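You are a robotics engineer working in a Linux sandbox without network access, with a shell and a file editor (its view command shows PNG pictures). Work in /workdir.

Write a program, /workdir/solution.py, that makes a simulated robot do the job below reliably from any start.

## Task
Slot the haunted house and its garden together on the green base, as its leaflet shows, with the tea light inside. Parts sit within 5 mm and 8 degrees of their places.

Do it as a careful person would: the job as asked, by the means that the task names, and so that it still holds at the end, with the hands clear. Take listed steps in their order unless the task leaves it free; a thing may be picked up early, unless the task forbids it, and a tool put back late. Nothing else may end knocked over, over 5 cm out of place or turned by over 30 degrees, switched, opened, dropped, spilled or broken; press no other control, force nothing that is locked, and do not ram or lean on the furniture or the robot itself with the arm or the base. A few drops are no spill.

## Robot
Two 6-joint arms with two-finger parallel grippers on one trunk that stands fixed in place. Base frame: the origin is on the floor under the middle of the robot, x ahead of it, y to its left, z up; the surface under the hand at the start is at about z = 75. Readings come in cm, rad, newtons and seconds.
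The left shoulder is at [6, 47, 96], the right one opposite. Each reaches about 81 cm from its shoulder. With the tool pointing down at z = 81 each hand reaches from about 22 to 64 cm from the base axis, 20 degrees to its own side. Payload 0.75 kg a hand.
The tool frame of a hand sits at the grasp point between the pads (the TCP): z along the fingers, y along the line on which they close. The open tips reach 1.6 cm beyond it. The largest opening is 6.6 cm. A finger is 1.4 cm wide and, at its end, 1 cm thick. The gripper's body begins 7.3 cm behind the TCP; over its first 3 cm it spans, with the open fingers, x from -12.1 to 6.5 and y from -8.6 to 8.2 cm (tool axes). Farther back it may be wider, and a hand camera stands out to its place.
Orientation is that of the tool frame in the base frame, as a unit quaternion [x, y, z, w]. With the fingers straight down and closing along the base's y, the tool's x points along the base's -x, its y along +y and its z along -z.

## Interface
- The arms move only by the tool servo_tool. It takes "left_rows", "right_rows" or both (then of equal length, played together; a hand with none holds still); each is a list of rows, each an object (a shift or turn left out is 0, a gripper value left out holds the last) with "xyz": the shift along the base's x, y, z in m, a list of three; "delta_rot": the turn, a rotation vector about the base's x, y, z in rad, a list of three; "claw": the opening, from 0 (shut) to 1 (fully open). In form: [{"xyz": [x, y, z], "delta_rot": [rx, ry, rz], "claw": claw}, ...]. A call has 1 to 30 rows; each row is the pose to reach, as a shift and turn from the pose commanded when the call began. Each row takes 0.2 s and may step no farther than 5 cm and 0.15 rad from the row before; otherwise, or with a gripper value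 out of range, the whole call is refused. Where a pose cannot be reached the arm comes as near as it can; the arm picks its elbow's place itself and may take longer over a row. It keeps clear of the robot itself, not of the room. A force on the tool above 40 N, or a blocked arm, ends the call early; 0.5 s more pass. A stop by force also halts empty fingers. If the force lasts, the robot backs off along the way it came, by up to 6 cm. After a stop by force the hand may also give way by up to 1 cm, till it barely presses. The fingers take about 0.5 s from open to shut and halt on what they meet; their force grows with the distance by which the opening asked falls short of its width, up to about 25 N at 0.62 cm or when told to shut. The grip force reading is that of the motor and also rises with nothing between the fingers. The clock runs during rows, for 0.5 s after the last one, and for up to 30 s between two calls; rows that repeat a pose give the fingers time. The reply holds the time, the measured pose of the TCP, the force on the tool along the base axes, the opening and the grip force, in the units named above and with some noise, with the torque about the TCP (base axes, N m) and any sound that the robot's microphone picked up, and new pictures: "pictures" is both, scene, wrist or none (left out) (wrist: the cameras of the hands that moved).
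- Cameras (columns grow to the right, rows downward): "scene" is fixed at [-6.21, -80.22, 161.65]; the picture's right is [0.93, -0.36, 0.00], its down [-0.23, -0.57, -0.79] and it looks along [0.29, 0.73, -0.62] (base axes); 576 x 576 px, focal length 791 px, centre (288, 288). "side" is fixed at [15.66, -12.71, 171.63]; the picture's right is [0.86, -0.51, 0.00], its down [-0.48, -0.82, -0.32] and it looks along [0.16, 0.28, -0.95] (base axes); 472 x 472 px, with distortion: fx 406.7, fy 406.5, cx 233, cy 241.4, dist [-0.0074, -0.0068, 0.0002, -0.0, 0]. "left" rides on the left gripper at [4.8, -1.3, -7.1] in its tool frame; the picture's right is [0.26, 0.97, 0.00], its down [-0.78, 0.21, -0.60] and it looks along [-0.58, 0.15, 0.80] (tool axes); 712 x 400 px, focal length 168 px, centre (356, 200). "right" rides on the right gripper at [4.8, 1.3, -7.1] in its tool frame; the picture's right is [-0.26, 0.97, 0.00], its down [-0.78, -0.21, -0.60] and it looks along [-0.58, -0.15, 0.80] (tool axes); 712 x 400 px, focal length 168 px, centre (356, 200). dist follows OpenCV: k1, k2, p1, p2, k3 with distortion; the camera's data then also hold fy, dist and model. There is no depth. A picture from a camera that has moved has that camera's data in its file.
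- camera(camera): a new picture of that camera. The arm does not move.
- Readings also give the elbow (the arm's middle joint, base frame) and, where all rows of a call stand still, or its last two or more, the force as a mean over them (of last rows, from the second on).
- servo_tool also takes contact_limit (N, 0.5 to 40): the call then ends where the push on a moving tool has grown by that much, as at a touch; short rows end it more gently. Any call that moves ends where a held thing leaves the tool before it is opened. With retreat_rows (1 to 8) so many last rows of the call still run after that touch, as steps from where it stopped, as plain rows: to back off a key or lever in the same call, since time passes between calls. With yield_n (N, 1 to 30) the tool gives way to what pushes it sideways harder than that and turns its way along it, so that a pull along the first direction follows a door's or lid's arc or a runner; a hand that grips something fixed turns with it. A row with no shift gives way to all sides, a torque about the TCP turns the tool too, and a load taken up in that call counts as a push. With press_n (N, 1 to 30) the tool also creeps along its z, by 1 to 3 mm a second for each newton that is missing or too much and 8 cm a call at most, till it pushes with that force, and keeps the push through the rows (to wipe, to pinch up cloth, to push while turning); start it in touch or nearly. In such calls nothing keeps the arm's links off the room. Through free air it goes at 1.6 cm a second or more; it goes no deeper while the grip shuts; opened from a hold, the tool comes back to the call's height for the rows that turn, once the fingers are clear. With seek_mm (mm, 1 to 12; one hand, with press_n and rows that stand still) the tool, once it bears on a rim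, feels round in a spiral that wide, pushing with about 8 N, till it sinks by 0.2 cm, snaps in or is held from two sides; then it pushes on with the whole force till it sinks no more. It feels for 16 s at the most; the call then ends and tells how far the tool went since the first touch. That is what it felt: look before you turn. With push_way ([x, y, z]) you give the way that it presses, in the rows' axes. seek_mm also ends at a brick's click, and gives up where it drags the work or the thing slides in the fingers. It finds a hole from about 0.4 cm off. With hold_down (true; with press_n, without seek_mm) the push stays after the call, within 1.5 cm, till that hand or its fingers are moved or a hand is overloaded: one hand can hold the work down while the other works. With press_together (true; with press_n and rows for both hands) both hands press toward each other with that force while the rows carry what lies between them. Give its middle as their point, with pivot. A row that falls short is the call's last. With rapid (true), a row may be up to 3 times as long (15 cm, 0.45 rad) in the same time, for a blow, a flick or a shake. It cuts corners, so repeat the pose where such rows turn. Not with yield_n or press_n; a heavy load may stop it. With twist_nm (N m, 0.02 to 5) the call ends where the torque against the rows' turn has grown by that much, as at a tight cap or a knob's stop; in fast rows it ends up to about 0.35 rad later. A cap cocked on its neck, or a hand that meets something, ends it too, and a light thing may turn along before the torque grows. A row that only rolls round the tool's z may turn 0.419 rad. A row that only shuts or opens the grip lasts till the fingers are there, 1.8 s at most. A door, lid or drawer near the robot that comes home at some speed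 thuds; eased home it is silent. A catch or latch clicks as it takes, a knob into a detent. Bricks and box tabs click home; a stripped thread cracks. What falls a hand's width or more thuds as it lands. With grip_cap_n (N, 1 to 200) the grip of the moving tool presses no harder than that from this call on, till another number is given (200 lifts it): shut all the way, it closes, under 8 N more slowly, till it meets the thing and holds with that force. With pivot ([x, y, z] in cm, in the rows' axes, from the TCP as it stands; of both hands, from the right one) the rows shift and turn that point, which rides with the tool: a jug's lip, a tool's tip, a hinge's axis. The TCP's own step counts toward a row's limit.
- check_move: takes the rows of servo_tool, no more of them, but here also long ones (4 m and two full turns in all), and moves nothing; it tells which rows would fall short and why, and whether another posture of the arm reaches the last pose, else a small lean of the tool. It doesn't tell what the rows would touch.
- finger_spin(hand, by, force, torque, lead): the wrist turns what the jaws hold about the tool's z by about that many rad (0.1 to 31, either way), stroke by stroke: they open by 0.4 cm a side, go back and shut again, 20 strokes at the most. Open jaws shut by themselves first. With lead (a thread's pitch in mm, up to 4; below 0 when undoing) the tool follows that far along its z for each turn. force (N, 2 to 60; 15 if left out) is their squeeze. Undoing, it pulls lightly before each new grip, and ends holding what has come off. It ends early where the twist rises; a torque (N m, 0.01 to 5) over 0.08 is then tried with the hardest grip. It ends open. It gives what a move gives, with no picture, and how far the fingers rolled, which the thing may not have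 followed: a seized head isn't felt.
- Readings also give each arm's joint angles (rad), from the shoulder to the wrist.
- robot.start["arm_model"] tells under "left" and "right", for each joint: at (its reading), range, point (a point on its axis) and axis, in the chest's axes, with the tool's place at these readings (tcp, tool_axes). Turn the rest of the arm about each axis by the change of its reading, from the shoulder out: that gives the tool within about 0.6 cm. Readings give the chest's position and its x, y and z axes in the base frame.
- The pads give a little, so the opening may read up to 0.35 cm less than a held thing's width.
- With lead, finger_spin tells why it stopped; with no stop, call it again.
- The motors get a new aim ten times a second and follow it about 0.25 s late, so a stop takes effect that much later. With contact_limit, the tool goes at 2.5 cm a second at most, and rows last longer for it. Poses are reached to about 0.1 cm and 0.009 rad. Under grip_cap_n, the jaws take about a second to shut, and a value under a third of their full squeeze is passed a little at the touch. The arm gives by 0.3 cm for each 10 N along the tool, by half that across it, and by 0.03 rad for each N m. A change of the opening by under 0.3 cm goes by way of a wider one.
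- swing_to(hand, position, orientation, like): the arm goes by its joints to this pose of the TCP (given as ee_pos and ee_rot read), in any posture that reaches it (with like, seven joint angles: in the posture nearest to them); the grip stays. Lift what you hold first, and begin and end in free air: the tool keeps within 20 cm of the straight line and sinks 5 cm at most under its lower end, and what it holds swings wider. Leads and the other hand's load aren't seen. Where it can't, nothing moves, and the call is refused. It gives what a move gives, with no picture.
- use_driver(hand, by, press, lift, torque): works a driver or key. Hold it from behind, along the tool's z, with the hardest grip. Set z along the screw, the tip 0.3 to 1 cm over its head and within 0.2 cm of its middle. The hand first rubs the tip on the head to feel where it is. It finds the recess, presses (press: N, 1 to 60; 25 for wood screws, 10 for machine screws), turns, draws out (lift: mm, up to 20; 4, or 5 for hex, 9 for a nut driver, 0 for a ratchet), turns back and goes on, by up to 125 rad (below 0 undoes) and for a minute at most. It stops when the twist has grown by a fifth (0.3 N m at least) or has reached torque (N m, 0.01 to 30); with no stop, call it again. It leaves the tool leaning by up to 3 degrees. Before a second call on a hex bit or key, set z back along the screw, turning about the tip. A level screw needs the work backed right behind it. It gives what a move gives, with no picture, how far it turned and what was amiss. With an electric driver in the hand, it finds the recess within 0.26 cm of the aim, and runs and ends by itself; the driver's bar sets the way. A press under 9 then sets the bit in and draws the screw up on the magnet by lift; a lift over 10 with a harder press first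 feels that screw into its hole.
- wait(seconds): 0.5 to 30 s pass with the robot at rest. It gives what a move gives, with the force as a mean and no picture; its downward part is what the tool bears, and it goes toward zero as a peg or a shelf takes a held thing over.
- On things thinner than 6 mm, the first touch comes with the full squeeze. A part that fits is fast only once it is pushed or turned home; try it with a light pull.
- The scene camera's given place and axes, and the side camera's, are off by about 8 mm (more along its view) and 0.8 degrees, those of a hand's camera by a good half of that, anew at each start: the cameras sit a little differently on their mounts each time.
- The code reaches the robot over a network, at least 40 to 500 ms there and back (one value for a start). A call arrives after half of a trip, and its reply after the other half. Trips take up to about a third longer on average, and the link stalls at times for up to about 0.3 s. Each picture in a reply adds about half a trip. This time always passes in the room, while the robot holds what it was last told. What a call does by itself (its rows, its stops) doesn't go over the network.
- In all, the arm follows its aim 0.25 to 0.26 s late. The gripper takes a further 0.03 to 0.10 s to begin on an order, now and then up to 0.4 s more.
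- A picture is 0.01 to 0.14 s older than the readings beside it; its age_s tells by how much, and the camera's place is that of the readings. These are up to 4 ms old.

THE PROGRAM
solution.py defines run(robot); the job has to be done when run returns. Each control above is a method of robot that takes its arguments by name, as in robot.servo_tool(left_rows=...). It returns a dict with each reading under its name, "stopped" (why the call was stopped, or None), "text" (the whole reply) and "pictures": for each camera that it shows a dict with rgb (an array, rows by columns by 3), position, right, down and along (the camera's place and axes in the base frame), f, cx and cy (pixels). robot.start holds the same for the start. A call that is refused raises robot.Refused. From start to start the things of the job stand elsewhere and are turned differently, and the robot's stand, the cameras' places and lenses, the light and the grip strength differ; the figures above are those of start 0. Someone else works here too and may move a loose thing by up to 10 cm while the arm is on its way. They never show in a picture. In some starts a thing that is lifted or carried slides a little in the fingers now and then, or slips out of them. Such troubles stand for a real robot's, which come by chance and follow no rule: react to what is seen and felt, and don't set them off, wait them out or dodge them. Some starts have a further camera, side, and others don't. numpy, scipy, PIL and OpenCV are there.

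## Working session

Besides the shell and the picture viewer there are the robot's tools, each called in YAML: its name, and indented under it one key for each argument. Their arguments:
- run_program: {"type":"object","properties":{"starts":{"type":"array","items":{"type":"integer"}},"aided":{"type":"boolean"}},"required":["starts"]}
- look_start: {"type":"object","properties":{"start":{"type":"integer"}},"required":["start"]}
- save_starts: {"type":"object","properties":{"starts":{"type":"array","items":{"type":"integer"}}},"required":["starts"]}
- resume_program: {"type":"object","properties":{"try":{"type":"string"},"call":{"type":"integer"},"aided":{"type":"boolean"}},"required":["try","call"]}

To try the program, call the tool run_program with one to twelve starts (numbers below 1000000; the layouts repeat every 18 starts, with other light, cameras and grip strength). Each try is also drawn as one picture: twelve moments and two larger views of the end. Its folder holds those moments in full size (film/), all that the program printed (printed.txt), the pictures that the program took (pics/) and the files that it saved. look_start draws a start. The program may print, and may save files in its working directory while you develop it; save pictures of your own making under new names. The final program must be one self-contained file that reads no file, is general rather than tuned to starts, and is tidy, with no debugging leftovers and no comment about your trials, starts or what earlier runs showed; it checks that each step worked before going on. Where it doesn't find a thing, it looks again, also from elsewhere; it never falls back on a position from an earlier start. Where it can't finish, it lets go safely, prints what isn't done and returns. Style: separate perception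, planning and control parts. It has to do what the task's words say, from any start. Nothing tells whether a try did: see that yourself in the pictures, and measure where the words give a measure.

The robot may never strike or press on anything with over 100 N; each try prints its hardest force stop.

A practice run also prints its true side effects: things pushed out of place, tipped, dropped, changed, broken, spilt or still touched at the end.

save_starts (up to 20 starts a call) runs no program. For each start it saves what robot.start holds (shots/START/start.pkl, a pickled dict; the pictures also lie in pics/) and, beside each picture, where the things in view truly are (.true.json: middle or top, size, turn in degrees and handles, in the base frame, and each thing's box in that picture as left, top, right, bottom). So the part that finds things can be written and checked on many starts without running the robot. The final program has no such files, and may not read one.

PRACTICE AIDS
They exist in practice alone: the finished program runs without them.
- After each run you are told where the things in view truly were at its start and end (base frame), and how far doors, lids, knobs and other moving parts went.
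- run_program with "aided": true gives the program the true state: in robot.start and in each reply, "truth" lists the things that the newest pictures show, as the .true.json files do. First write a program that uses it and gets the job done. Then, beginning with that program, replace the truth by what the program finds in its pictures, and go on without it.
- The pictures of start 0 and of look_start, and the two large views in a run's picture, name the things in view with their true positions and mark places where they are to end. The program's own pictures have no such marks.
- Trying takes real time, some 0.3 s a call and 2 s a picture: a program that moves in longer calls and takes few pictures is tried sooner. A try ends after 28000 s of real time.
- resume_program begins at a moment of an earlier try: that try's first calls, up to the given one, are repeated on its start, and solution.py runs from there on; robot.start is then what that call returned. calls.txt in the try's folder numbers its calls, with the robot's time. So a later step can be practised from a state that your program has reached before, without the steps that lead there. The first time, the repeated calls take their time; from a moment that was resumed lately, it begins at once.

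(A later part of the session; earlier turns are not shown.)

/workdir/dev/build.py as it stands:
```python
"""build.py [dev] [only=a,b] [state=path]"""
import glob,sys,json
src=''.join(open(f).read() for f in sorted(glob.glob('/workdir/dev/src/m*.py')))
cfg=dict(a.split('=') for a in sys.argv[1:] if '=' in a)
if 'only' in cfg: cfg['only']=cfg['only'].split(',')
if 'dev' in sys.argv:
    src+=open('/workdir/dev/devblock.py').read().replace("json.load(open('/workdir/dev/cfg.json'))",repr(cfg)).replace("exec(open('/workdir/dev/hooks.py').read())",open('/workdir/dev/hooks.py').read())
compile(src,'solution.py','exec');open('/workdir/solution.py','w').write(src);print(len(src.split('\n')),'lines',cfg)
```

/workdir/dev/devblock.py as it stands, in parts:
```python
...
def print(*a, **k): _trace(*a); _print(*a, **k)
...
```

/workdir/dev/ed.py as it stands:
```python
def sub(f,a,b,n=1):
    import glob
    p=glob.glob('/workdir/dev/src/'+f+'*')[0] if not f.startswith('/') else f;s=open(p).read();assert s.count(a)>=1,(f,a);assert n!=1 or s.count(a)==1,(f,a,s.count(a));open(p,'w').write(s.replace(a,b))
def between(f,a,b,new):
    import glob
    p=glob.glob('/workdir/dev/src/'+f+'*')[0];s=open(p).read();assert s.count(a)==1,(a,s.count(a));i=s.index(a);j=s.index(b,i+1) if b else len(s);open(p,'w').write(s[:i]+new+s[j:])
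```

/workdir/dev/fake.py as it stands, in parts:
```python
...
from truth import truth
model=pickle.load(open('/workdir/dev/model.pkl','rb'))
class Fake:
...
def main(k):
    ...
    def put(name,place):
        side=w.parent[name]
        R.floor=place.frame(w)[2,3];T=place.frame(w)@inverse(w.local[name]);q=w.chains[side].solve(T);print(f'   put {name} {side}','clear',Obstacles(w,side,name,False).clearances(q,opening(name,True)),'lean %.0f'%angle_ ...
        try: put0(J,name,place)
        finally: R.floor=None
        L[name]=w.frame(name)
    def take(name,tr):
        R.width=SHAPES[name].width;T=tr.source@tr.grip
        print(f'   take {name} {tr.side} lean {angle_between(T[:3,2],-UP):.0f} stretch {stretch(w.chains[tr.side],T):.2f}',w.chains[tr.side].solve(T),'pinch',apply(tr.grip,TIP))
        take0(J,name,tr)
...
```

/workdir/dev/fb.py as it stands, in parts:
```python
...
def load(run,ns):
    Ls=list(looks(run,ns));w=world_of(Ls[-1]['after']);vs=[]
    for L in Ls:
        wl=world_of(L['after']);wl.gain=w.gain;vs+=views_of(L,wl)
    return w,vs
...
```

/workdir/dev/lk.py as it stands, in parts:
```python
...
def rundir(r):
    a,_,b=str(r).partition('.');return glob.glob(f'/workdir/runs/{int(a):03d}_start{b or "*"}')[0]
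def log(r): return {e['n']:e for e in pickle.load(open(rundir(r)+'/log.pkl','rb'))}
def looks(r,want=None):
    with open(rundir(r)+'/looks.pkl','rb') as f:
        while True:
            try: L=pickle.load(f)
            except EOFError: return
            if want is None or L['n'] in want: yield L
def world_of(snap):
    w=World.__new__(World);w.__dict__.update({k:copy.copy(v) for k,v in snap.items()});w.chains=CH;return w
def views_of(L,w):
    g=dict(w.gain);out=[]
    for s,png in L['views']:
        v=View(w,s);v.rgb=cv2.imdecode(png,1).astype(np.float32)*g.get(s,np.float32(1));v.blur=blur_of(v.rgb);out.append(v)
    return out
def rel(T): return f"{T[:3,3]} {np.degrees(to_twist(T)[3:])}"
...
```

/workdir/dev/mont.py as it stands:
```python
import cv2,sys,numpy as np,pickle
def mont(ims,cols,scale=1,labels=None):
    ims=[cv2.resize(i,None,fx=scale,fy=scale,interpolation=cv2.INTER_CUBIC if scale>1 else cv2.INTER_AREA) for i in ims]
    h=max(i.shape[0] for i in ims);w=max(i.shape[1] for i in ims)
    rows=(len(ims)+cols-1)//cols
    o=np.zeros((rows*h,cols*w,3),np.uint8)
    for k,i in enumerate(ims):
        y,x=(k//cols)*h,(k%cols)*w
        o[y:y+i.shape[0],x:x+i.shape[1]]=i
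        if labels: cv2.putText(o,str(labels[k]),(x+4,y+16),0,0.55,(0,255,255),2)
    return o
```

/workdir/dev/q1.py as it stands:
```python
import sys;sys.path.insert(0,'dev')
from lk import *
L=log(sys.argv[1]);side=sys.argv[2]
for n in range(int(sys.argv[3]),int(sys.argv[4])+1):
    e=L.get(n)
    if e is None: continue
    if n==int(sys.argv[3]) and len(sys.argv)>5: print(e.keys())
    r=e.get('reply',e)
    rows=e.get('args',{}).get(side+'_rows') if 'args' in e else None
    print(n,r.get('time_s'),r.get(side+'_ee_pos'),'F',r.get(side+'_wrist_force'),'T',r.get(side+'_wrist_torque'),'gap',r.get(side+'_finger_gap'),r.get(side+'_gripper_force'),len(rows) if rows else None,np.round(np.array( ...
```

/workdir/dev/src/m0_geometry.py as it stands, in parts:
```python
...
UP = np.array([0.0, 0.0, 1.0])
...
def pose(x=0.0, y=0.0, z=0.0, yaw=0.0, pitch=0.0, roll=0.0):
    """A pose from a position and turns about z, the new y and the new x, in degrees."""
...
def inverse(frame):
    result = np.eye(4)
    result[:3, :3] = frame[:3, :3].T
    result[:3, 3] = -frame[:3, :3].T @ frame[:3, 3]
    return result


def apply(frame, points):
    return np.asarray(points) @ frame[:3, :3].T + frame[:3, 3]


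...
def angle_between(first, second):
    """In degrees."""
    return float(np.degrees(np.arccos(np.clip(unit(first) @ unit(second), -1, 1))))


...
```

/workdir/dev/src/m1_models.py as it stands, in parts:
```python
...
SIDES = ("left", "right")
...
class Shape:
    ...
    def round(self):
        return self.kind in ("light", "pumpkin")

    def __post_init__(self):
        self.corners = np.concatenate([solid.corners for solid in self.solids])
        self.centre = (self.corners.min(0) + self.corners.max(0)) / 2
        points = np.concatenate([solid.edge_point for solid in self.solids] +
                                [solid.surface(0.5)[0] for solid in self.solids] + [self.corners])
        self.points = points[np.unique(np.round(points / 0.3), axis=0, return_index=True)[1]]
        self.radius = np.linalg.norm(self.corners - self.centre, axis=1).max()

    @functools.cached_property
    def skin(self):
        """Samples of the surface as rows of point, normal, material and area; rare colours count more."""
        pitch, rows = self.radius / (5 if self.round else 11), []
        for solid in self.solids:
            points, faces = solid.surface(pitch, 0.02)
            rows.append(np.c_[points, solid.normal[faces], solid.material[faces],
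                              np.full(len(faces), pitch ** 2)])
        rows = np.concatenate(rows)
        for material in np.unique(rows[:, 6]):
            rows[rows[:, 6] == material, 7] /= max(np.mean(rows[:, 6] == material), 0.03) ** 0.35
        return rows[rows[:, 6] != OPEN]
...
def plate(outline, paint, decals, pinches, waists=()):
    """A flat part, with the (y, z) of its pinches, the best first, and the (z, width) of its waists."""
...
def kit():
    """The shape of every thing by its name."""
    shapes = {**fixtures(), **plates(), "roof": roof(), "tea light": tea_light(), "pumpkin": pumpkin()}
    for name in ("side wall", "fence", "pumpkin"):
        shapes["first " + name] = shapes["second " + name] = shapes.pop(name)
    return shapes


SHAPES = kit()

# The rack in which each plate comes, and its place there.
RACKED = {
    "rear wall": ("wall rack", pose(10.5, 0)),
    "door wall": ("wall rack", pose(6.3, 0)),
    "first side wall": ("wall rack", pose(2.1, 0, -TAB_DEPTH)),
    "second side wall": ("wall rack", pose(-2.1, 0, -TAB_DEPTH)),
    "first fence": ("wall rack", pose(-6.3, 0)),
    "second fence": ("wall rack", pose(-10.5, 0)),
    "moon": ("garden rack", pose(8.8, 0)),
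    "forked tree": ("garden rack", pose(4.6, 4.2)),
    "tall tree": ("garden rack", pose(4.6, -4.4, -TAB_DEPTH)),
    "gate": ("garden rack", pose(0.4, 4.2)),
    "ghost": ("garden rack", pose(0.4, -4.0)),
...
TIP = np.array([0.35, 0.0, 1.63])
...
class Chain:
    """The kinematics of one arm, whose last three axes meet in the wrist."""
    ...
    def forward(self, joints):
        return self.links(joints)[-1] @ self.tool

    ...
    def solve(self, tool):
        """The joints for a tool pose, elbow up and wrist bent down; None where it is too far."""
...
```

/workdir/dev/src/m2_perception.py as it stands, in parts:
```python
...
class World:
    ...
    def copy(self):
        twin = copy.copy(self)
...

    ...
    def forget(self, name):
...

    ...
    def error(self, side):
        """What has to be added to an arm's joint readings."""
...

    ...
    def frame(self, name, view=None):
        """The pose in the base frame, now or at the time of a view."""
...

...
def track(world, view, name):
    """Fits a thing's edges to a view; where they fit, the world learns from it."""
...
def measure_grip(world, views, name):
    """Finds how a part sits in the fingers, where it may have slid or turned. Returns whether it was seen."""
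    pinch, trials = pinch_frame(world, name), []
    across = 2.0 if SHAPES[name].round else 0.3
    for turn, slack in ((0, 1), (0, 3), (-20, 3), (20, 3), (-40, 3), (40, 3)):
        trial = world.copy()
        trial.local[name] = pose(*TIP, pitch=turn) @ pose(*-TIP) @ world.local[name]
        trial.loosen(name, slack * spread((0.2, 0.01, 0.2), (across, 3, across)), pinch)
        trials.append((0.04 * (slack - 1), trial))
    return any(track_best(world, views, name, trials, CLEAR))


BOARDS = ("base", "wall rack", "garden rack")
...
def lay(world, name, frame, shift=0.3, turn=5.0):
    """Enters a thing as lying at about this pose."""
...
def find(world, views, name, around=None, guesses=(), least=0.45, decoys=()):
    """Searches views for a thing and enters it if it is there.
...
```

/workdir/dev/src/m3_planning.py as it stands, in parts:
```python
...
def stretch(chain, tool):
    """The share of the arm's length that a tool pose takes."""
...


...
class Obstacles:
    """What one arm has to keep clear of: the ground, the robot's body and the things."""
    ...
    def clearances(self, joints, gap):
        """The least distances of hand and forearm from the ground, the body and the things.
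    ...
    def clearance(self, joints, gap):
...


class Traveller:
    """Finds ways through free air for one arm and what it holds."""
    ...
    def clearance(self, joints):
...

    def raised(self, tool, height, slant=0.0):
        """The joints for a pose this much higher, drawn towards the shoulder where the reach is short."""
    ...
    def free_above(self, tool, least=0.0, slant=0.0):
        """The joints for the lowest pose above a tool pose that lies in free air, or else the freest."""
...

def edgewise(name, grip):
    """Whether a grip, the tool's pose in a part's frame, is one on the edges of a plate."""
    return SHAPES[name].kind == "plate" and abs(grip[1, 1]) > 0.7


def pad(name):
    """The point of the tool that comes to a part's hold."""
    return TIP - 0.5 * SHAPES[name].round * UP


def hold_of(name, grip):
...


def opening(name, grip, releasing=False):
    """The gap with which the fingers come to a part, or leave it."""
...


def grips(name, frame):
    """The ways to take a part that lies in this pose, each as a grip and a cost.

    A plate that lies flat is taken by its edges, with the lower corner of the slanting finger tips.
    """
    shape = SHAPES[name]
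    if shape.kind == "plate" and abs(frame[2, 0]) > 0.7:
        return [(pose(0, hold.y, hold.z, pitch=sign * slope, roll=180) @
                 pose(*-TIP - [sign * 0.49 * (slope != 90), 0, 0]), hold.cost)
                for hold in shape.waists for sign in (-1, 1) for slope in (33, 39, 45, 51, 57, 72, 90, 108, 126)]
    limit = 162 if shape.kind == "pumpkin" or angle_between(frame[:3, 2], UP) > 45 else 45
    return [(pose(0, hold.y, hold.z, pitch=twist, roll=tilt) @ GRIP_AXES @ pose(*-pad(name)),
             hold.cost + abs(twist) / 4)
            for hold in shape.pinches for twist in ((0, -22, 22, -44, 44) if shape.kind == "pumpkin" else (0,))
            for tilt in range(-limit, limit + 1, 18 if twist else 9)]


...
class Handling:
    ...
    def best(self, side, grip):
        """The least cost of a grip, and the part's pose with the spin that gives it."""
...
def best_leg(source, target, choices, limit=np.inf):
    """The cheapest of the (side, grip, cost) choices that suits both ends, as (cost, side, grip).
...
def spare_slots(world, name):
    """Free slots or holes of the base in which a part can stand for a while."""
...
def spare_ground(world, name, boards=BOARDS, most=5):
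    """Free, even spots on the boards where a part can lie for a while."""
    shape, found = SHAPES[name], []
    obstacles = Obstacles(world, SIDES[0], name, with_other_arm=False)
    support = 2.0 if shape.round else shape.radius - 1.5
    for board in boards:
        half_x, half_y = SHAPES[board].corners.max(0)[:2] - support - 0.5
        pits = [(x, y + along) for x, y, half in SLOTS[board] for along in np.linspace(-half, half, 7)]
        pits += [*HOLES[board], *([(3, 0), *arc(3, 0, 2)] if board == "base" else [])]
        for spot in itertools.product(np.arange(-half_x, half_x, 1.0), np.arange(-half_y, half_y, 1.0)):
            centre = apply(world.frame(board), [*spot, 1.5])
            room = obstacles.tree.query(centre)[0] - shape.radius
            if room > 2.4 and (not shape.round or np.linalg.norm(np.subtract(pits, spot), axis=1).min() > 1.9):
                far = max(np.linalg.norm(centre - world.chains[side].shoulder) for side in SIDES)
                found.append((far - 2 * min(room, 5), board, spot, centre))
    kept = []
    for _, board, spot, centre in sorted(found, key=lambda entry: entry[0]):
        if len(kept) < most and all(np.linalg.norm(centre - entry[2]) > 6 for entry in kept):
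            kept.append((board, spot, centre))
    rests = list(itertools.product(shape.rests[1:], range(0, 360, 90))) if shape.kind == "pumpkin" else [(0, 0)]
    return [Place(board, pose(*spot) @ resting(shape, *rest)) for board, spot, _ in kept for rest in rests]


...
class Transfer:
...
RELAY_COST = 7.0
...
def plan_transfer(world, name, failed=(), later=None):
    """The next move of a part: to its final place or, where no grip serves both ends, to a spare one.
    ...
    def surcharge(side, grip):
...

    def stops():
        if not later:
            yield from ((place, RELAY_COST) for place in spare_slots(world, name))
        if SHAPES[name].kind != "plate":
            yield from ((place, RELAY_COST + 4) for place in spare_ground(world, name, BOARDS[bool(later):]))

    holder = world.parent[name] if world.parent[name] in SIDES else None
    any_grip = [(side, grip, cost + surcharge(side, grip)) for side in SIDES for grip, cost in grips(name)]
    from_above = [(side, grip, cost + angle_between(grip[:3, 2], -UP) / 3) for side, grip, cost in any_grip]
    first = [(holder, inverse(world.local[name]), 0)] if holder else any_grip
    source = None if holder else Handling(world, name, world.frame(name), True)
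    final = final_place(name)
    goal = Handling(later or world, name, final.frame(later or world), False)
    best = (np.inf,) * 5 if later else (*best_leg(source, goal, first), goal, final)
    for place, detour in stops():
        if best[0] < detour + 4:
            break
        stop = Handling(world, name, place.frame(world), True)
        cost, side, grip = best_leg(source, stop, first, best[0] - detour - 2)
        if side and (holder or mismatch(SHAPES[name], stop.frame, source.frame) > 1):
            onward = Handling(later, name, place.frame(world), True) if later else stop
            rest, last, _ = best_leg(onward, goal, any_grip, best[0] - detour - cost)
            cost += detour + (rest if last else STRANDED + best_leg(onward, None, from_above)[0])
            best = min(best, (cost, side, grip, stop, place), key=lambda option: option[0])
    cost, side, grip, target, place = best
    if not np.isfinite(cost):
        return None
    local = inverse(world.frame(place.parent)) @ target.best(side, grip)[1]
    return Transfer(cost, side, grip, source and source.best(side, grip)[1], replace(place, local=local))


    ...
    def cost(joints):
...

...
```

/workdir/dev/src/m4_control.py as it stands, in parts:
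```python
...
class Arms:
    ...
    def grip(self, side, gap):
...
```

```bash
cd /workdir; cat > /tmp/e2.py <<'E'
import sys;sys.path.insert(0,'/workdir/dev')
from ed import *
between('m3','def edgewise(name','def pad(name)','')
sub('m1','''SHAPES = kit()

''','''SHAPES = kit()


def tipped(frame):
    """Whether a part in this pose has fallen over."""
    return angle_between(frame[:3, 2], UP) > 45


def edgewise(name, grip):
    """Whether a grip, the tool's pose in a part's frame, is one on the edges of a plate."""
    return SHAPES[name].kind == "plate" and abs(grip[1, 1]) > 0.7


''')
sub('m2',"across = 2.0 if SHAPES[name].round else 0.3","across = 2.0 if SHAPES[name].round or edgewise(name, pinch) else 0.3")
sub('m3','''def grips(name, frame):
    """The ways to take a part that lies in this pose, each as a grip and a cost.
''','''@functools.cache
def grips(name, fallen):
    """The ways to take a part, each as a grip and a cost.
''')
sub('m3','''    if shape.kind == "plate" and abs(frame[2, 0]) > 0.7:''','''    if shape.kind == "plate" and fallen:''')
sub('m3','''or angle_between(frame[:3, 2], UP) > 45 else 45''','''or fallen else 45''')
sub('m3','''    rests = list(itertools.product(shape.rests[1:], range(0, 360, 90))) if shape.kind == "pumpkin" else [(0, 0)]
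''','''    tips = {"pumpkin": shape.rests[1:], "plate": (90,)}.get(shape.kind, shape.rests[:1 + tipped(world.frame(name))])
    rests = [(tip, yaw) for tip in tips for yaw in (range(0, 360, 90) if tip else (0,))]
''')
between('m3','    def stops():','    source = None if holder','''    def choices(frame):
        return [(side, grip, cost + surcharge(side, grip)) for side in SIDES for grip, cost in grips(name, tipped(frame))]

    def stops():
        if not later:
            yield from ((place, RELAY_COST) for place in spare_slots(world, name))
        if SHAPES[name].kind != "plate" or tipped(world.frame(name)):
            yield from ((place, RELAY_COST + 4) for place in spare_ground(world, name, BOARDS[bool(later):]))

    holder = world.parent[name] if world.parent[name] in SIDES else None
    first = [(holder, inverse(world.local[name]), 0)] if holder else choices(world.frame(name))
''')
sub('m3','''            rest, last, _ = best_leg(onward, goal, any_grip, best[0] - detour - cost)
''','''            second = choices(onward.frame)
            from_above = [(hand, way, price + angle_between(way[:3, 2], -UP) / 3) for hand, way, price in second]
            rest, last, _ = best_leg(onward, goal, second, best[0] - detour - cost)
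''')
sub('/workdir/dev/fake.py',"opening(name,True)","opening(name,inverse(w.local[name]),True)")
sub('/workdir/dev/fake.py',"R.width=SHAPES[name].width","R.width=hold_of(name,tr.grip).width")
E
python3 /tmp/e2.py; cat dev/eng.py; python3 dev/build.py dev; cat > dev/q3.py <<'E'
import sys;sys.path.insert(0,'dev')
from lk import *
for r,n in (('16.68',40),('16.52',23),('16.56',22),('16.36',14),('15.46',None),('15.50',None),('16.63',None),('16.43',None),('16.78',None),('16.38',None)):
    d=rundir(r);f=sorted(glob.glob(d+'/state_*.pkl'),key=lambda f:int(f.split('_')[-1][:-4]))[0]
    w=world_of(pickle.load(open(f,'rb'))['world'])
    if r=='16.56': lay(w,'tea light',pose(56.06,-2.81,75.02))
    t=time.time();tr=plan_transfer(w,'tea light')
    if tr is None: print(r,None);continue
    T=tr.source@tr.grip;q=w.chains[tr.side].solve(T)
    print(r,w.frame('tea light')[:3,3],tr.side,'cost %.1f'%tr.cost,'lean %.0f'%angle_between(T[:3,2],-UP),apply(tr.grip,TIP),tr.place.final,Obstacles(w,tr.side,'tea light',False).clearances(q,opening('tea light',tr.grip)),'%.1fs'%(time.time()-t))
E
python3 dev/q3.py
```

```text
"""import helper: builds the modules into one namespace"""
import glob,os,sys,pickle,time,json
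_d=os.path.dirname(os.path.abspath(__file__))
for _f in sorted(glob.glob(_d+'/src/m*.py')): exec(compile(open(_f).read(),_f,'exec'))
sys.path.insert(0,_d)
from mont import mont
np.set_printoptions(precision=2,suppress=True,linewidth=200)
def overlay(world,view,names,scale=2,crop=None,wire=True):
    im=cv2.resize(np.ascontiguousarray(np.clip(view.rgb[...,::-1],0,255)).astype(np.uint8),None,fx=scale,fy=scale,interpolation=cv2.INTER_CUBIC)
    for n in names:
        if n not in world.local and n not in SIDES: continue
        e=visible_edges(world,view,n)
        if not len(e.pixel): continue
        pl,ft=edge_candidates(view,e,3);m=(ft*np.exp(-.5*(pl/.55)**2)).sum(1);m=m/(m+CLUTTER)
        for p,k in zip(e.pixel,m):
            c=(0,255,0) if k>.6 else (0,255,255) if k>.3 else (0,0,255)
            x,y=((p+.5)*scale-.5);cv2.circle(im,(int(round(x*4)),int(round(y*4))),4 if scale>2 else 2,c,-1,shift=2)
    if crop: im=im[crop[1]*scale:crop[3]*scale,crop[0]*scale:crop[2]*scale]
    return np.ascontiguousarray(im)
def synth(world,view):
    px=np.stack(np.meshgrid(np.arange(712),np.arange(400)),-1).reshape(-1,2).astype(float)
    i,m,r,_=render(view,world.frame(eye(view.side),view),world.scene(view),px,1)
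    return np.clip(shaded(m,r),0,255).reshape(400,712,3)[...,::-1].astype(np.uint8)
def world6(log):
    w=World({s:Chain(log[0]['arm_model'][s],np.array([0,0,96.])) for s in SIDES});w.read(log[0])
    w.offset={'left': np.array([-0.0068, -0.0053, 0.0074, 0.0222, -0.01, -0.0952]), 'right': np.array([-0.007, 0.0088, -0.0125, -0.0005, 0.0246, 0.0586])}
    for s,m in (('left',((-.56,.04,.01),(.3,-.35,.02))),('right',((-.27,.21,.34),(.31,-.49,0)))):
        T=CAMERA_MOUNT[s].copy();T[:3,3]+=m[0];T[:3,:3]=Rotation.from_rotvec(np.radians(m[1])).as_matrix()@T[:3,:3]
        w.put(eye(s),s,T,spread(.1,.2));w.cov[w.index[s],w.index[s]]=np.eye(6)*.004**2
    w.put('base',None,pose(28.4,16.5,76.5),spread((.05,.05,.02),(.05,.05,.3)))
    w.put('wall rack',None,pose(32,39.5,76.5),spread((.05,.05,.02),(.05,.05,.1)))
    w.put('garden rack',None,pose(34.6,-9,76.5),spread((.05,.05,.02),(.05,.05,.1)))
    for n,(r,T) in RACKED.items(): w.put(n,r,T,IN_SLOT)
    w.put('roof',None,pose(43.8,20.3,75+EAVES),ON_TABLE)
    w.put('tea light',None,pose(44,6.7,75),ON_TABLE)
    w.put('first pumpkin',None,pose(34.2,-20.6,75+PEG),spread(.2,3))
    w.put('leaflet',None,pose(50,14,75),spread((1,1,.05),(.1,1,2)))
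    return w
ON_TABLE = spread((0.5, 0.5, 0.02), (0.05, 0.05, 3))
2691 lines {}
16.68 [ 62.63 -22.55  75.07] right cost 8.1 lean 36 [ 0.   -0.29  2.25] True [ 0.62 17.74  1.1 ] 0.4s
16.52 [61.42  4.64 75.07] left cost 19.5 lean 45 [ 0.   -0.35  2.3 ] True [ 2.02 13.89  0.38] 0.6s
16.56 [56.06 -2.81 75.02] left cost 10.0 lean 45 [ 0.   -0.35  2.3 ] True [ 1.7  14.3   3.03] 0.7s
16.36 [46.04  1.76 75.02] left cost 1.6 lean 9 [ 0.   -0.08  1.11] True [ 1.05 14.54  1.52] 1.6s
15.46 [ 52.37 -15.45  75.06] right cost 5.8 lean 27 [ 0.   -0.23  2.2 ] True [ 1.04 17.98  1.13] 1.0s
15.50 [ 62.55 -22.46  75.03] right cost 8.3 lean 36 [ 0.   -0.29  2.25] True [ 0.53 18.58  1.09] 0.4s
16.63 [ 53.85 -25.69  75.06] right cost 9.9 lean 36 [ 0.   -0.29  2.25] True [ 2.01 15.63  0.74] 0.9s
16.43 [54.62 25.2  75.03] left cost 1.6 lean 9 [0.   0.08 1.11] True [ 1.06 18.82  1.48] 2.4s
16.78 [43.94  6.55 75.1 ] left cost 0.9 lean 0 [0.  0.  0.8] True [ 0.9  15.47  1.33] 1.3s
16.38 [52.8   2.34 75.12] left cost 4.0 lean 27 [ 0.   -0.23  1.15] True [ 1.05 15.37  1.73] 1.1s
```

```bash
cd /workdir; sed -n 28,42p runs/016_start36/trace.txt | cut -c1-200; sed -n 104,128p runs/016_start36/trace.txt | cut -c1-170;  sed -n 218,232p runs/016_start36/trace.txt | cut -c1-200; cat > dev/q4.py <<'E'
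import sys;sys.path.insert(0,'dev')
from lk import *
Ls={L['n']:L for L in looks('16.56',range(230,320))}
ims=[];lab=[]
for a,b in ((233,235),(240,242),(249,251),(254,257),(259,261),(283,285),(287,289),(309,311),(317,319)):
    w=world_of(Ls[b]['after']);vs=views_of(Ls[a],world_of(Ls[a]['after']))+views_of(Ls[b],w)
    w.forget('roof');t=time.time()
    r=find(w,vs,'roof',np.array([45.,12,76]))
    print(a,b,r,r and rel(w.frame('roof')),r and angle_between(w.frame('roof')[:3,2],UP),'%.1f'%(time.time()-t),r and [track(w.copy(),v,'roof') for v in vs])
E
python3 dev/q4.py
```

```text
[14 80s] ===== tea light 
[14 80s] take tea light left lean 9 pinch [ 0.   -0.08  1.11] at [46.04  1.76 75.02] tilt 0 -> base True
[16 95s]    look l: base (149, 0.68) F (54, 0.83)  in base [13.47 -6.76 -1.49] [-0.2   0.22 -1.27] 
[19 98s]     settle 3 calls -> 1.0 [0.11 0.04 0.29] [-1.01  0.04  0.23]
[20 101s]     line True asked [-0.04  0.04 -3.6 ] got [-0.05 -0.02 -3.39] force [1.6, -1.4, 1.4] gap 5.58
[21 102s]    look l: base (134, 0.61) F (69, 0.78)  in base [13.5  -6.79 -1.51] [-0.21  0.2  -1.58] 
[25 106s]     settle 4 calls -> 6.1 [-0.82 -0.04 -0.92] [ 0.75 -1.12  0.05]
tea light: the fingers did not get round it
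[26 108s] search ('tea light', array([46.12,  1.72, 76.89]))
[28 110s]    look l: base (262, 0.67) 
[30 116s]    look l: base (224, 0.89) 
[30 116s]    find tea light 2 True None [46.22  1.7  75.03] [-0.15 -0.09 -1.25] tilt 0 1.3s
[30 116s] take tea light left lean 9 pinch [0.   0.08 1.11] at [46.22  1.7  75.03] tilt 0 -> base True
[32 125s]    look l: base (497, 0.76) F (55, 0.88)  in base [13.46 -6.7  -1.46] [-0.23  0.1  -1.61] 
[33 126s]     settle 1 calls -> 0.4 [-0.04 -0.01 -0.01] [-0.41  2.33  0.17]
[130 300s] ===== first side wall 
[130 300s] take first side wall left lean 0 pinch [0.  0.  4.7] at [38.42 35.16 75.48] tilt 0 -> base True
[132 306s]    look l: base (25, 0.78) F (97, 0.88)  in base [ 5.53 26.43 -1.02] [ 0.17 -0.32  1.65] 
[133 309s]     settle 1 calls -> 0.9 [-0.11  0.09 -0.28] [-0.12 -0.17 -0.01]
[134 311s]     line True asked [ 0.09 -0.11 -2.24] got [ 0.01 -0.27 -2.17] force [0.0, -1.0, 1.6] gap 1.86
[134 311s]     settle 0 calls -> 0.8 [0.17 0.09 0.07] [-0.16  0.07  0.22]
[135 312s]   grip -> 0.00 gap 0.16 force 32.9
[138 315s]    look l: base (3, 0.0) F (127, 0.8)  in base [ 5.45 26.24  2.71] [-0.11  0.07  1.55] tip [-0.01 -0.17  4.72] lean 0 True 
[138 315s] put first side wall left base True [ 3. -4.  0.]
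[140 326s]    TEXT right hand out of reach, approached as far as the arm can: row 7 (row 7: the arm would meet the other arm; short by 1.3 cm and 0.07 rad)
[141 326s]    TEXT right hand out of reach, approached as far as the arm can: row 1 (row 1: the arm would meet the other arm; short by 1.7 cm and 0.105 rad)
[142 328s]    TEXT right hand out of reach, approached as far as the arm can: row 1 (row 1: the arm would meet the other arm; short by 1.8 cm and 0.122 rad)
[143 329s]    TEXT right hand out of reach, approached as far as the arm can: row 1 (row 1: the arm would meet the other arm; short by 1.8 cm and 0.122 rad)
[144 329s]    TEXT right hand out of reach, approached as far as the arm can: row 1 (row 1: the arm would meet the other arm; short by 0.9 cm and 0.087 rad)
[145 332s]    TEXT right hand out of reach, approached as far as the arm can: row 1 (row 1: the arm would meet the other arm; short by 1.3 cm and 0.0 rad)
[146 333s]    TEXT right hand out of reach, approached as far as the arm can: row 1 (row 1: the arm would meet the other arm; short by 2.8 cm and 0.087 rad)
[147 334s]    TEXT right hand out of reach, approached as far as the arm can: row 1 (row 1: the arm would meet the other arm; short by 2.9 cm and 0.017 rad)
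[147 334s] park right
[148 335s]    TEXT right hand out of reach, approached as far as the arm can: row 1 (row 1: the arm would meet the other arm; short by 2.3 cm and 0.122 rad)
first side wall: the other arm could not make way
[151 339s]    look l: base (332, 0.78) F (110, 0.81)  in base [ 2.94 -3.71 11.26] [ 3.14 -1.65 89.9 ] tip [-0.01 -0.17  4.67] lean 0 True 
[151 339s] put first side wall left base True [ 3. -4.  0.]
[155 353s]    look r: base (245, 0.64) F (106, 0.88) | l: base (345, 0.8) F (102, 0.81)  in base [ 3.07 -3.76 10.91] [-0.14 -0.03 90.24] tip [-0.01 -0.17  4.67] lean 0 Tr
[157 357s]     settle 2 calls -> 0.8 [-0.07  0.02  0.18] [ 0.31  0.11 -0.03]
[158 358s]    look l: base (373, 0.82) F (116, 0.8)  in base [ 3.14 -4.11  7.19] [-1.   -0.24 90.  ] tip [-0.01 -0.18  4.67] lean 0 True 
[284 567s] ===== forked tree 
[284 567s] take forked tree left lean 27 pinch [0.   1.75 6.3 ] at [44.45 -9.18 76.42] tilt 0 -> base True
[284 567s] park right
[288 581s]    look l: base (54, 0.88) F (90, 0.18)  in base [ 11.79 -17.85  -0.06] [-0.05  0.04  1.45] 
[288 581s]    find forked tree 1 True garden rack [44.57 -9.4  76.27] [2.   5.42 1.07] tilt 6 2.3s
[288 581s]     line False asked [ 0.85 -1.02  0.72] got [0. 0. 0.] force [-4.6, 8.5, 9.5] gap 1.86
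[288 581s]     line False asked [ 0.85 -1.02  0.72] got [0. 0. 0.] force [-4.6, 8.5, 9.5] gap 1.86
[288 581s]     line False asked [ 0.85 -1.02  0.72] got [0. 0. 0.] force [-4.6, 8.5, 9.5] gap 1.86
[288 581s]     settle 0 calls -> 3.1 [-1.23  0.68 -0.22] [ 3.91  1.28 -1.18]
[288 581s]     line False asked [ 0.85 -1.02 -3.38] got [0. 0. 0.] force [-4.6, 8.5, 9.5] gap 1.86
forked tree: the fingers met something
[289 585s] search ('forked tree', array([44.98, -9.55, 80.65]))
[289 585s] park left
[292 593s]    look r: base (176, 0.82) [('r', 'leaflet', (84, 0.28)), ('r', 'forked tree', (87, 0.19))]
[294 599s]    look r: base (251, 0.76) [('r', 'forked tree', (46, 0.28))]
233 235 True [50.46 14.89 80.73] [-10.03   8.04 -87.12] 11.646972722807115 6.2 [Sighting(amount=np.float64(79.9140924657735), share=np.float64(0.8615774012049325)), Sighting(amount=np.float64(61.60984079151789), share=np.float64(0.8330533109193429))]
240 242 True [50.4  14.87 80.88] [ -9.4    8.59 -86.94] 11.536775062102334 5.9 [Sighting(amount=np.float64(111.69038850921604), share=np.float64(0.7890270133560879)), Sighting(amount=np.float64(155.97578538489768), share=np.float64(0.8631488082789031))]
249 251 True [50.34 14.76 80.83] [ -9.51   8.57 -87.29] 11.592138187253633 5.8 [Sighting(amount=np.float64(50.147490035282736), share=np.float64(0.8548419573863272)), Sighting(amount=np.float64(154.76936870279224), share=np.float64(0.8250352311701331))]
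254 257 True [50.43 15.17 80.82] [-10.33   8.04 -87.07] 11.860059203854009 5.3 [Sighting(amount=np.float64(132.50626265070218), share=np.float64(0.9022081505625539)), Sighting(amount=np.float64(26.787052595710747), share=np.float64(0.7693858399256028))]
259 261 True [50.37 14.91 80.89] [ 8.91 10.03 92.21] 12.004029159853989 5.4 [Sighting(amount=np.float64(145.64574655490895), share=np.float64(0.8384447876572368)), Sighting(amount=np.float64(114.2535193677502), share=np.float64(0.7714298873517247))]
283 285 True [50.33 14.8  80.96] [ -9.26   8.05 -86.55] 11.130281700483442 6.3 [Sighting(amount=np.float64(143.64028013365), share=np.float64(0.7366494468114676)), Sighting(amount=np.float64(132.32880727439473), share=np.float64(0.8375962197890473))]
287 289 True [50.4  15.11 80.7 ] [ 6.92 11.94 92.06] 12.353509501570151 4.9 [Sighting(amount=np.float64(32.99730857341718), share=np.float64(0.8718964682510765)), Sighting(amount=np.float64(87.66869301607271), share=np.float64(0.8607998460146644))]
309 311 True [50.38 14.91 80.8 ] [ 8.72 10.34 92.59] 12.09905027184753 5.5 [Sighting(amount=np.float64(250.59476445330066), share=np.float64(0.7371199148763956)), Sighting(amount=np.float64(96.17524752012764), share=np.float64(0.7295754288485529))]
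317 319 True [50.56 14.51 80.71] [10.    7.05 94.43] 10.890078693206831 6.4 [Sighting(amount=np.float64(169.1783156024959), share=np.float64(0.8143166425565644)), Sighting(amount=np.float64(29.67071153106304), share=np.float64(0.7373764912453533))]
```

```bash
cd /workdir; sed -n 232,240p runs/016_start36/trace.txt | cut -c1-200; sed -n 110,122p runs/016_start68/trace.txt | cut -c1-200; python3 dev/q1.py 16.36 left 19 26;  python3 dev/lk.py 16.36 288l,292r,294r 3 both 3; cp dev/a.png dev/b.png; python3 dev/lk.py 16.68 107r,110r,112r 3 both 3; python3 - <<'E'
import cv2,numpy as np
a=cv2.imread('/workdir/dev/b.png');b=cv2.imread('/workdir/dev/a.png');print(a.shape,b.shape)
w=max(a.shape[1],b.shape[1]);p=lambda x:np.pad(x,((0,0),(0,w-x.shape[1]),(0,0)))
cv2.imwrite('/workdir/dev/a.png',cv2.resize(np.vstack([p(a),p(b)]),None,fx=.75,fy=.75,interpolation=cv2.INTER_AREA))
E
```

```text
[294 599s]    look r: base (251, 0.76) [('r', 'forked tree', (46, 0.28))]
[294 599s]    find forked tree 2 True garden rack [44.55 -9.29 76.68] [ 0.11 -0.15  1.22] tilt 0 4.4s
[294 599s] take forked tree left lean 36 pinch [0.  0.  3.4] at [44.55 -9.29 76.68] tilt 0 -> base True
[294 599s] park right
[297 613s]    look l: base (0, 0.0) F (116, 0.69)  in base [ 11.84 -17.97   0.19] [-0.14 -0.07  1.5 ] 
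[299 616s]     settle 2 calls -> 0.1 [ 0.03 -0.   -0.04] [ 0.12  0.34 -0.03]
[300 620s]     line True asked [-0.    0.04 -6.98] got [-0.22  0.11 -6.59] force [0.3, 0.0, 1.8] gap 1.86
[302 621s]     settle 2 calls -> 0.7 [-0.14  0.02 -0.09] [0.93 0.69 0.06]
[303 622s]   grip -> 0.00 gap 0.27 force 32.9
[104 342s] ===== forked tree 
[104 342s] take forked tree right lean 9 pinch [0.   1.75 6.3 ] at [54.3  -9.82 76.47] tilt 0 -> base False
[107 353s]    look r: base (51, 0.85) F (78, 0.24)  in base [ 13.28 -21.17   0.04] [ 0.02 -0.15  0.96] 
[107 353s]    find forked tree 1 False  2.1s
forked tree: it is not where it was
[108 357s] search ('forked tree', array([54.31, -9.83, 80.87]))
[110 361s]    find tea light 1 False  0.5s
[110 361s]    look r: base (388, 0.8) [('r', 'tea light', (50, 0.09))]
[112 366s]    look r: base (57, 0.91) 
[112 366s]    find forked tree 2 True garden rack [54.29 -9.81 76.4 ] [0.16 0.14 0.18] tilt 0 4.7s
[112 366s] take forked tree right lean 9 pinch [ 0.   -1.75  6.3 ] at [54.29 -9.81 76.4 ] tilt 0 -> base False
[114 379s]    look r: base (308, 0.8) F (55, 0.88)  in base [ 13.27 -21.13  -0.05] [0.1  0.1  0.96] 
[115 382s]     settle 1 calls -> 0.2 [ 0.05 -0.06  0.04] [ 0.41 -0.32  0.09]
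19 98.5 [45.83, 0.18, 81.09] F [-5.9, 6.7, 0.8] T [-0.06, -0.05, -0.01] gap 5.58 0.1 1 [ 0.14 -0.3   0.8 ] 
20 100.9 [45.72, 0.07, 77.76] F [1.6, -1.4, 1.4] T [0.03, 0.03, -0.02] gap 5.58 0.1 8 [-0.63 -0.05 -3.96] 
21 101.7 [45.77, 0.1, 77.79] F [0.1, 0.3, 1.4] T [0.01, 0.05, -0.01] gap 5.58 0.0 1 [0 0 0] 
22 103.2 [45.7, 0.44, 77.2] F [3.3, -2.4, 1.0] T [0.02, 0.07, -0.05] gap 5.58 0.0 1 [0.15 0.03 0.02] 
23 104.0 [46.12, 0.16, 78.12] F [-5.2, 7.9, 0.5] T [-0.05, 0.0, -0.08] gap 5.58 0.1 1 [ 0.44 -0.37  0.83] 
24 104.8 [45.92, -0.0, 77.83] F [1.9, -1.4, 1.3] T [0.07, 0.01, 0.03] gap 5.58 0.1 1 [-0.21  0.   -0.44] 
25 105.6 [45.42, 0.67, 76.69] F [3.7, -4.0, 0.8] T [0.04, 0.03, -0.03] gap 5.58 0.1 1 [-0.18  0.54 -0.59] 
26 107.9 [45.85, 0.32, 84.14] F [0.1, -0.2, -2.2] T [0.03, -0.05, -0.03] gap 5.58 0.0 8 [ 0.44 -0.58  8.86] 
(900, 1980, 3) (900, 1980, 3)
```

View /workdir/dev/a.png

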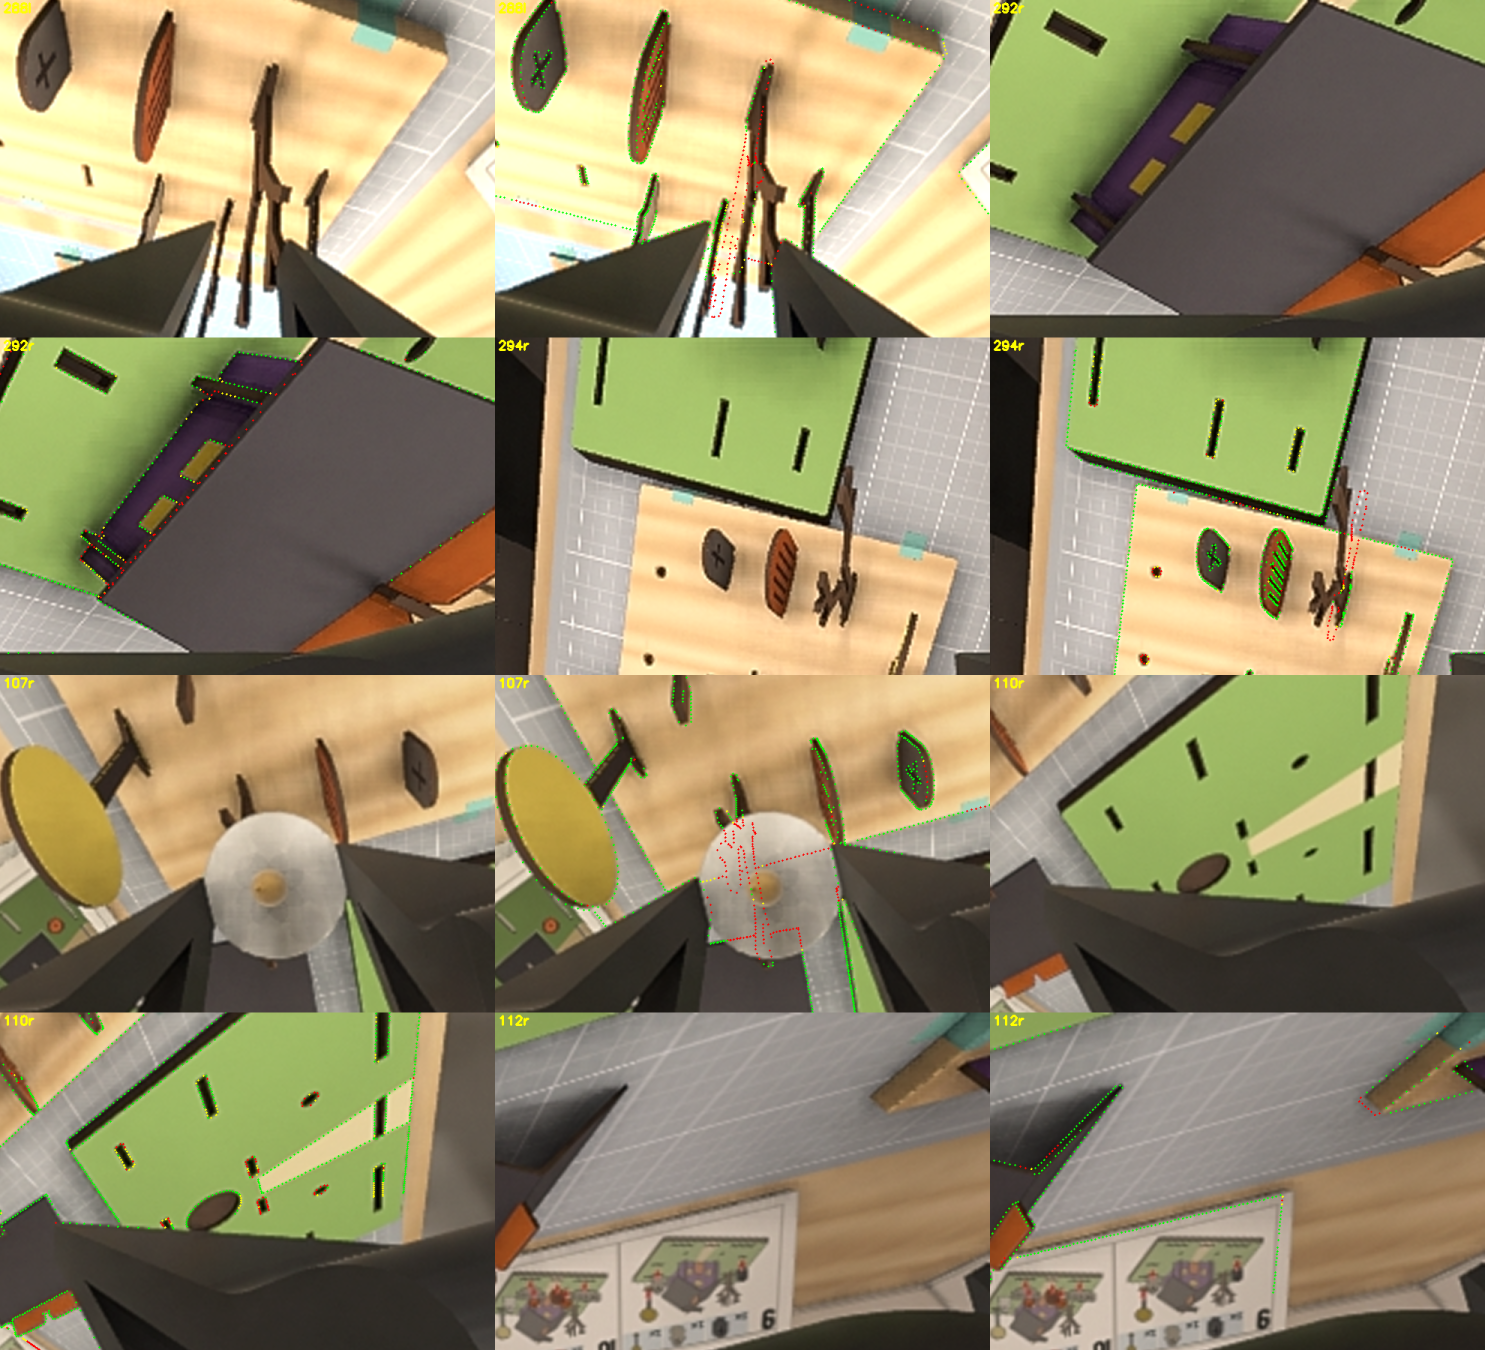

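```bash
cd /workdir; python3 dev/q1.py 16.36 left 285 289; cat > dev/q5.py <<'E'
import sys;sys.path.insert(0,'dev')
from lk import *
w=world_of(pickle.load(open(rundir('16.36')+'/state_284.pkl','rb'))['world'])
tr=plan_transfer(w,'forked tree');T=tr.source@tr.grip;print(tr.cost,tr.side,T[:3,3],stretch(w.chains['left'],T))
t=Traveller(w,'left',1.9,False)
for h in range(0,18):
    q=t.raised(T,h)
    print(h,None if q is None else (w.chains['left'].forward(q)[:3,3],round(t.clearance(q),2),round(stretch(w.chains['left'],w.chains['left'].forward(q)),3)))
q=t.free_above(T,2);print('goal',w.chains['left'].forward(q)[:3,3],q)
L=log('16.36')
for n in (285,286,287,288):
    j=np.array(L[n]['left_joint angles'])[Chain.JOINTS]+w.error('left');print(n,j,w.chains['left'].forward(j)[:3,3],t.clearance(j),L[n]['text'][:200] if 'short' in L[n]['text'] else '')
E
python3 dev/q5.py
```

```text
285 572.8 [19.28, -0.68, 101.82] F [0.3, 1.8, -0.1] T [0.02, -0.01, 0.02] gap 6.57 0.1 None  
286 577.9 [38.8, -6.46, 90.28] F [-5.9, 8.4, -1.1] T [0.0, 0.02, 0.03] gap 1.91 0.1 21 [ 19.85  -6.15 -11.19] 
287 579.8 [43.92, -7.96, 87.22] F [-5.2, 9.9, 9.6] T [-0.08, 0.0, 0.07] gap 1.85 0.0 6 [ 4.14 -1.58 -5.04] 
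288 580.6 [43.78, -8.03, 87.29] F [-4.6, 8.5, 9.5] T [-0.05, -0.02, 0.06] gap 1.86 0.0 1 [0 0 0] 
289 585.1 [42.42, -6.56, 88.18] F [8.1, -9.5, -0.4] T [0.08, 0.05, 0.05] gap 1.86 0.1 4 [-0.32  1.59  4.26] 
5.011486641821122 left [44.41 -7.01 84.34] 0.9794452370618438
0 (array([44.42, -7.01, 84.34]), np.float64(2.03), np.float64(0.98))
1 (array([44.42, -7.01, 85.34]), np.float64(2.84), np.float64(0.981))
2 (array([44.42, -7.01, 86.34]), np.float64(2.85), np.float64(0.984))
3 (array([44.21, -6.72, 87.34]), np.float64(2.68), np.float64(0.98))
4 (array([44.14, -6.62, 88.34]), np.float64(2.62), np.float64(0.981))
5 (array([43.69, -5.99, 89.34]), np.float64(2.22), np.float64(0.971))
6 (array([43.55, -5.79, 90.34]), np.float64(2.7), np.float64(0.971))
7 (array([43.4 , -5.58, 91.34]), np.float64(3.68), np.float64(0.97))
8 (array([43.26, -5.38, 92.34]), np.float64(14.02), np.float64(0.97))
9 (array([43.11, -5.18, 93.34]), np.float64(15.02), np.float64(0.97))
10 (array([42.97, -4.97, 94.34]), np.float64(15.95), np.float64(0.97))
11 (array([42.82, -4.77, 95.34]), np.float64(16.59), np.float64(0.971))
12 (array([42.68, -4.57, 96.34]), np.float64(17.23), np.float64(0.972))
13 (array([42.53, -4.36, 97.34]), np.float64(17.87), np.float64(0.974))
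14 (array([40.36, -1.31, 98.34]), np.float64(8.3), np.float64(0.921))
15 (array([40.07, -0.9 , 99.34]), np.float64(9.4), np.float64(0.92))
16 (array([ 39.78,  -0.49, 100.34]), np.float64(9.87), np.float64(0.919))
17 (array([ 39.49,  -0.08, 101.34]), np.float64(15.09), np.float64(0.918))
goal [44.42 -7.01 86.34] [ 0.87  1.06  0.56  0.32  1.17 -0.76]
285 [ 1.57  0.74  0.85 -0.87  1.99  1.9 ] [ 20.16   0.75 102.06] 16.67898707019451 
286 [ 0.95  0.93  0.6   0.17  1.4  -0.38] [39.29 -5.17 90.99] 3.476350878595455 
287 [ 0.86  1.04  0.53  0.32  1.23 -0.73] [44.33 -6.5  87.86] 2.6993067522461436 
288 [ 0.86  1.05  0.52  0.32  1.23 -0.73] [44.43 -6.58 87.92] 2.8089247580779233 
```

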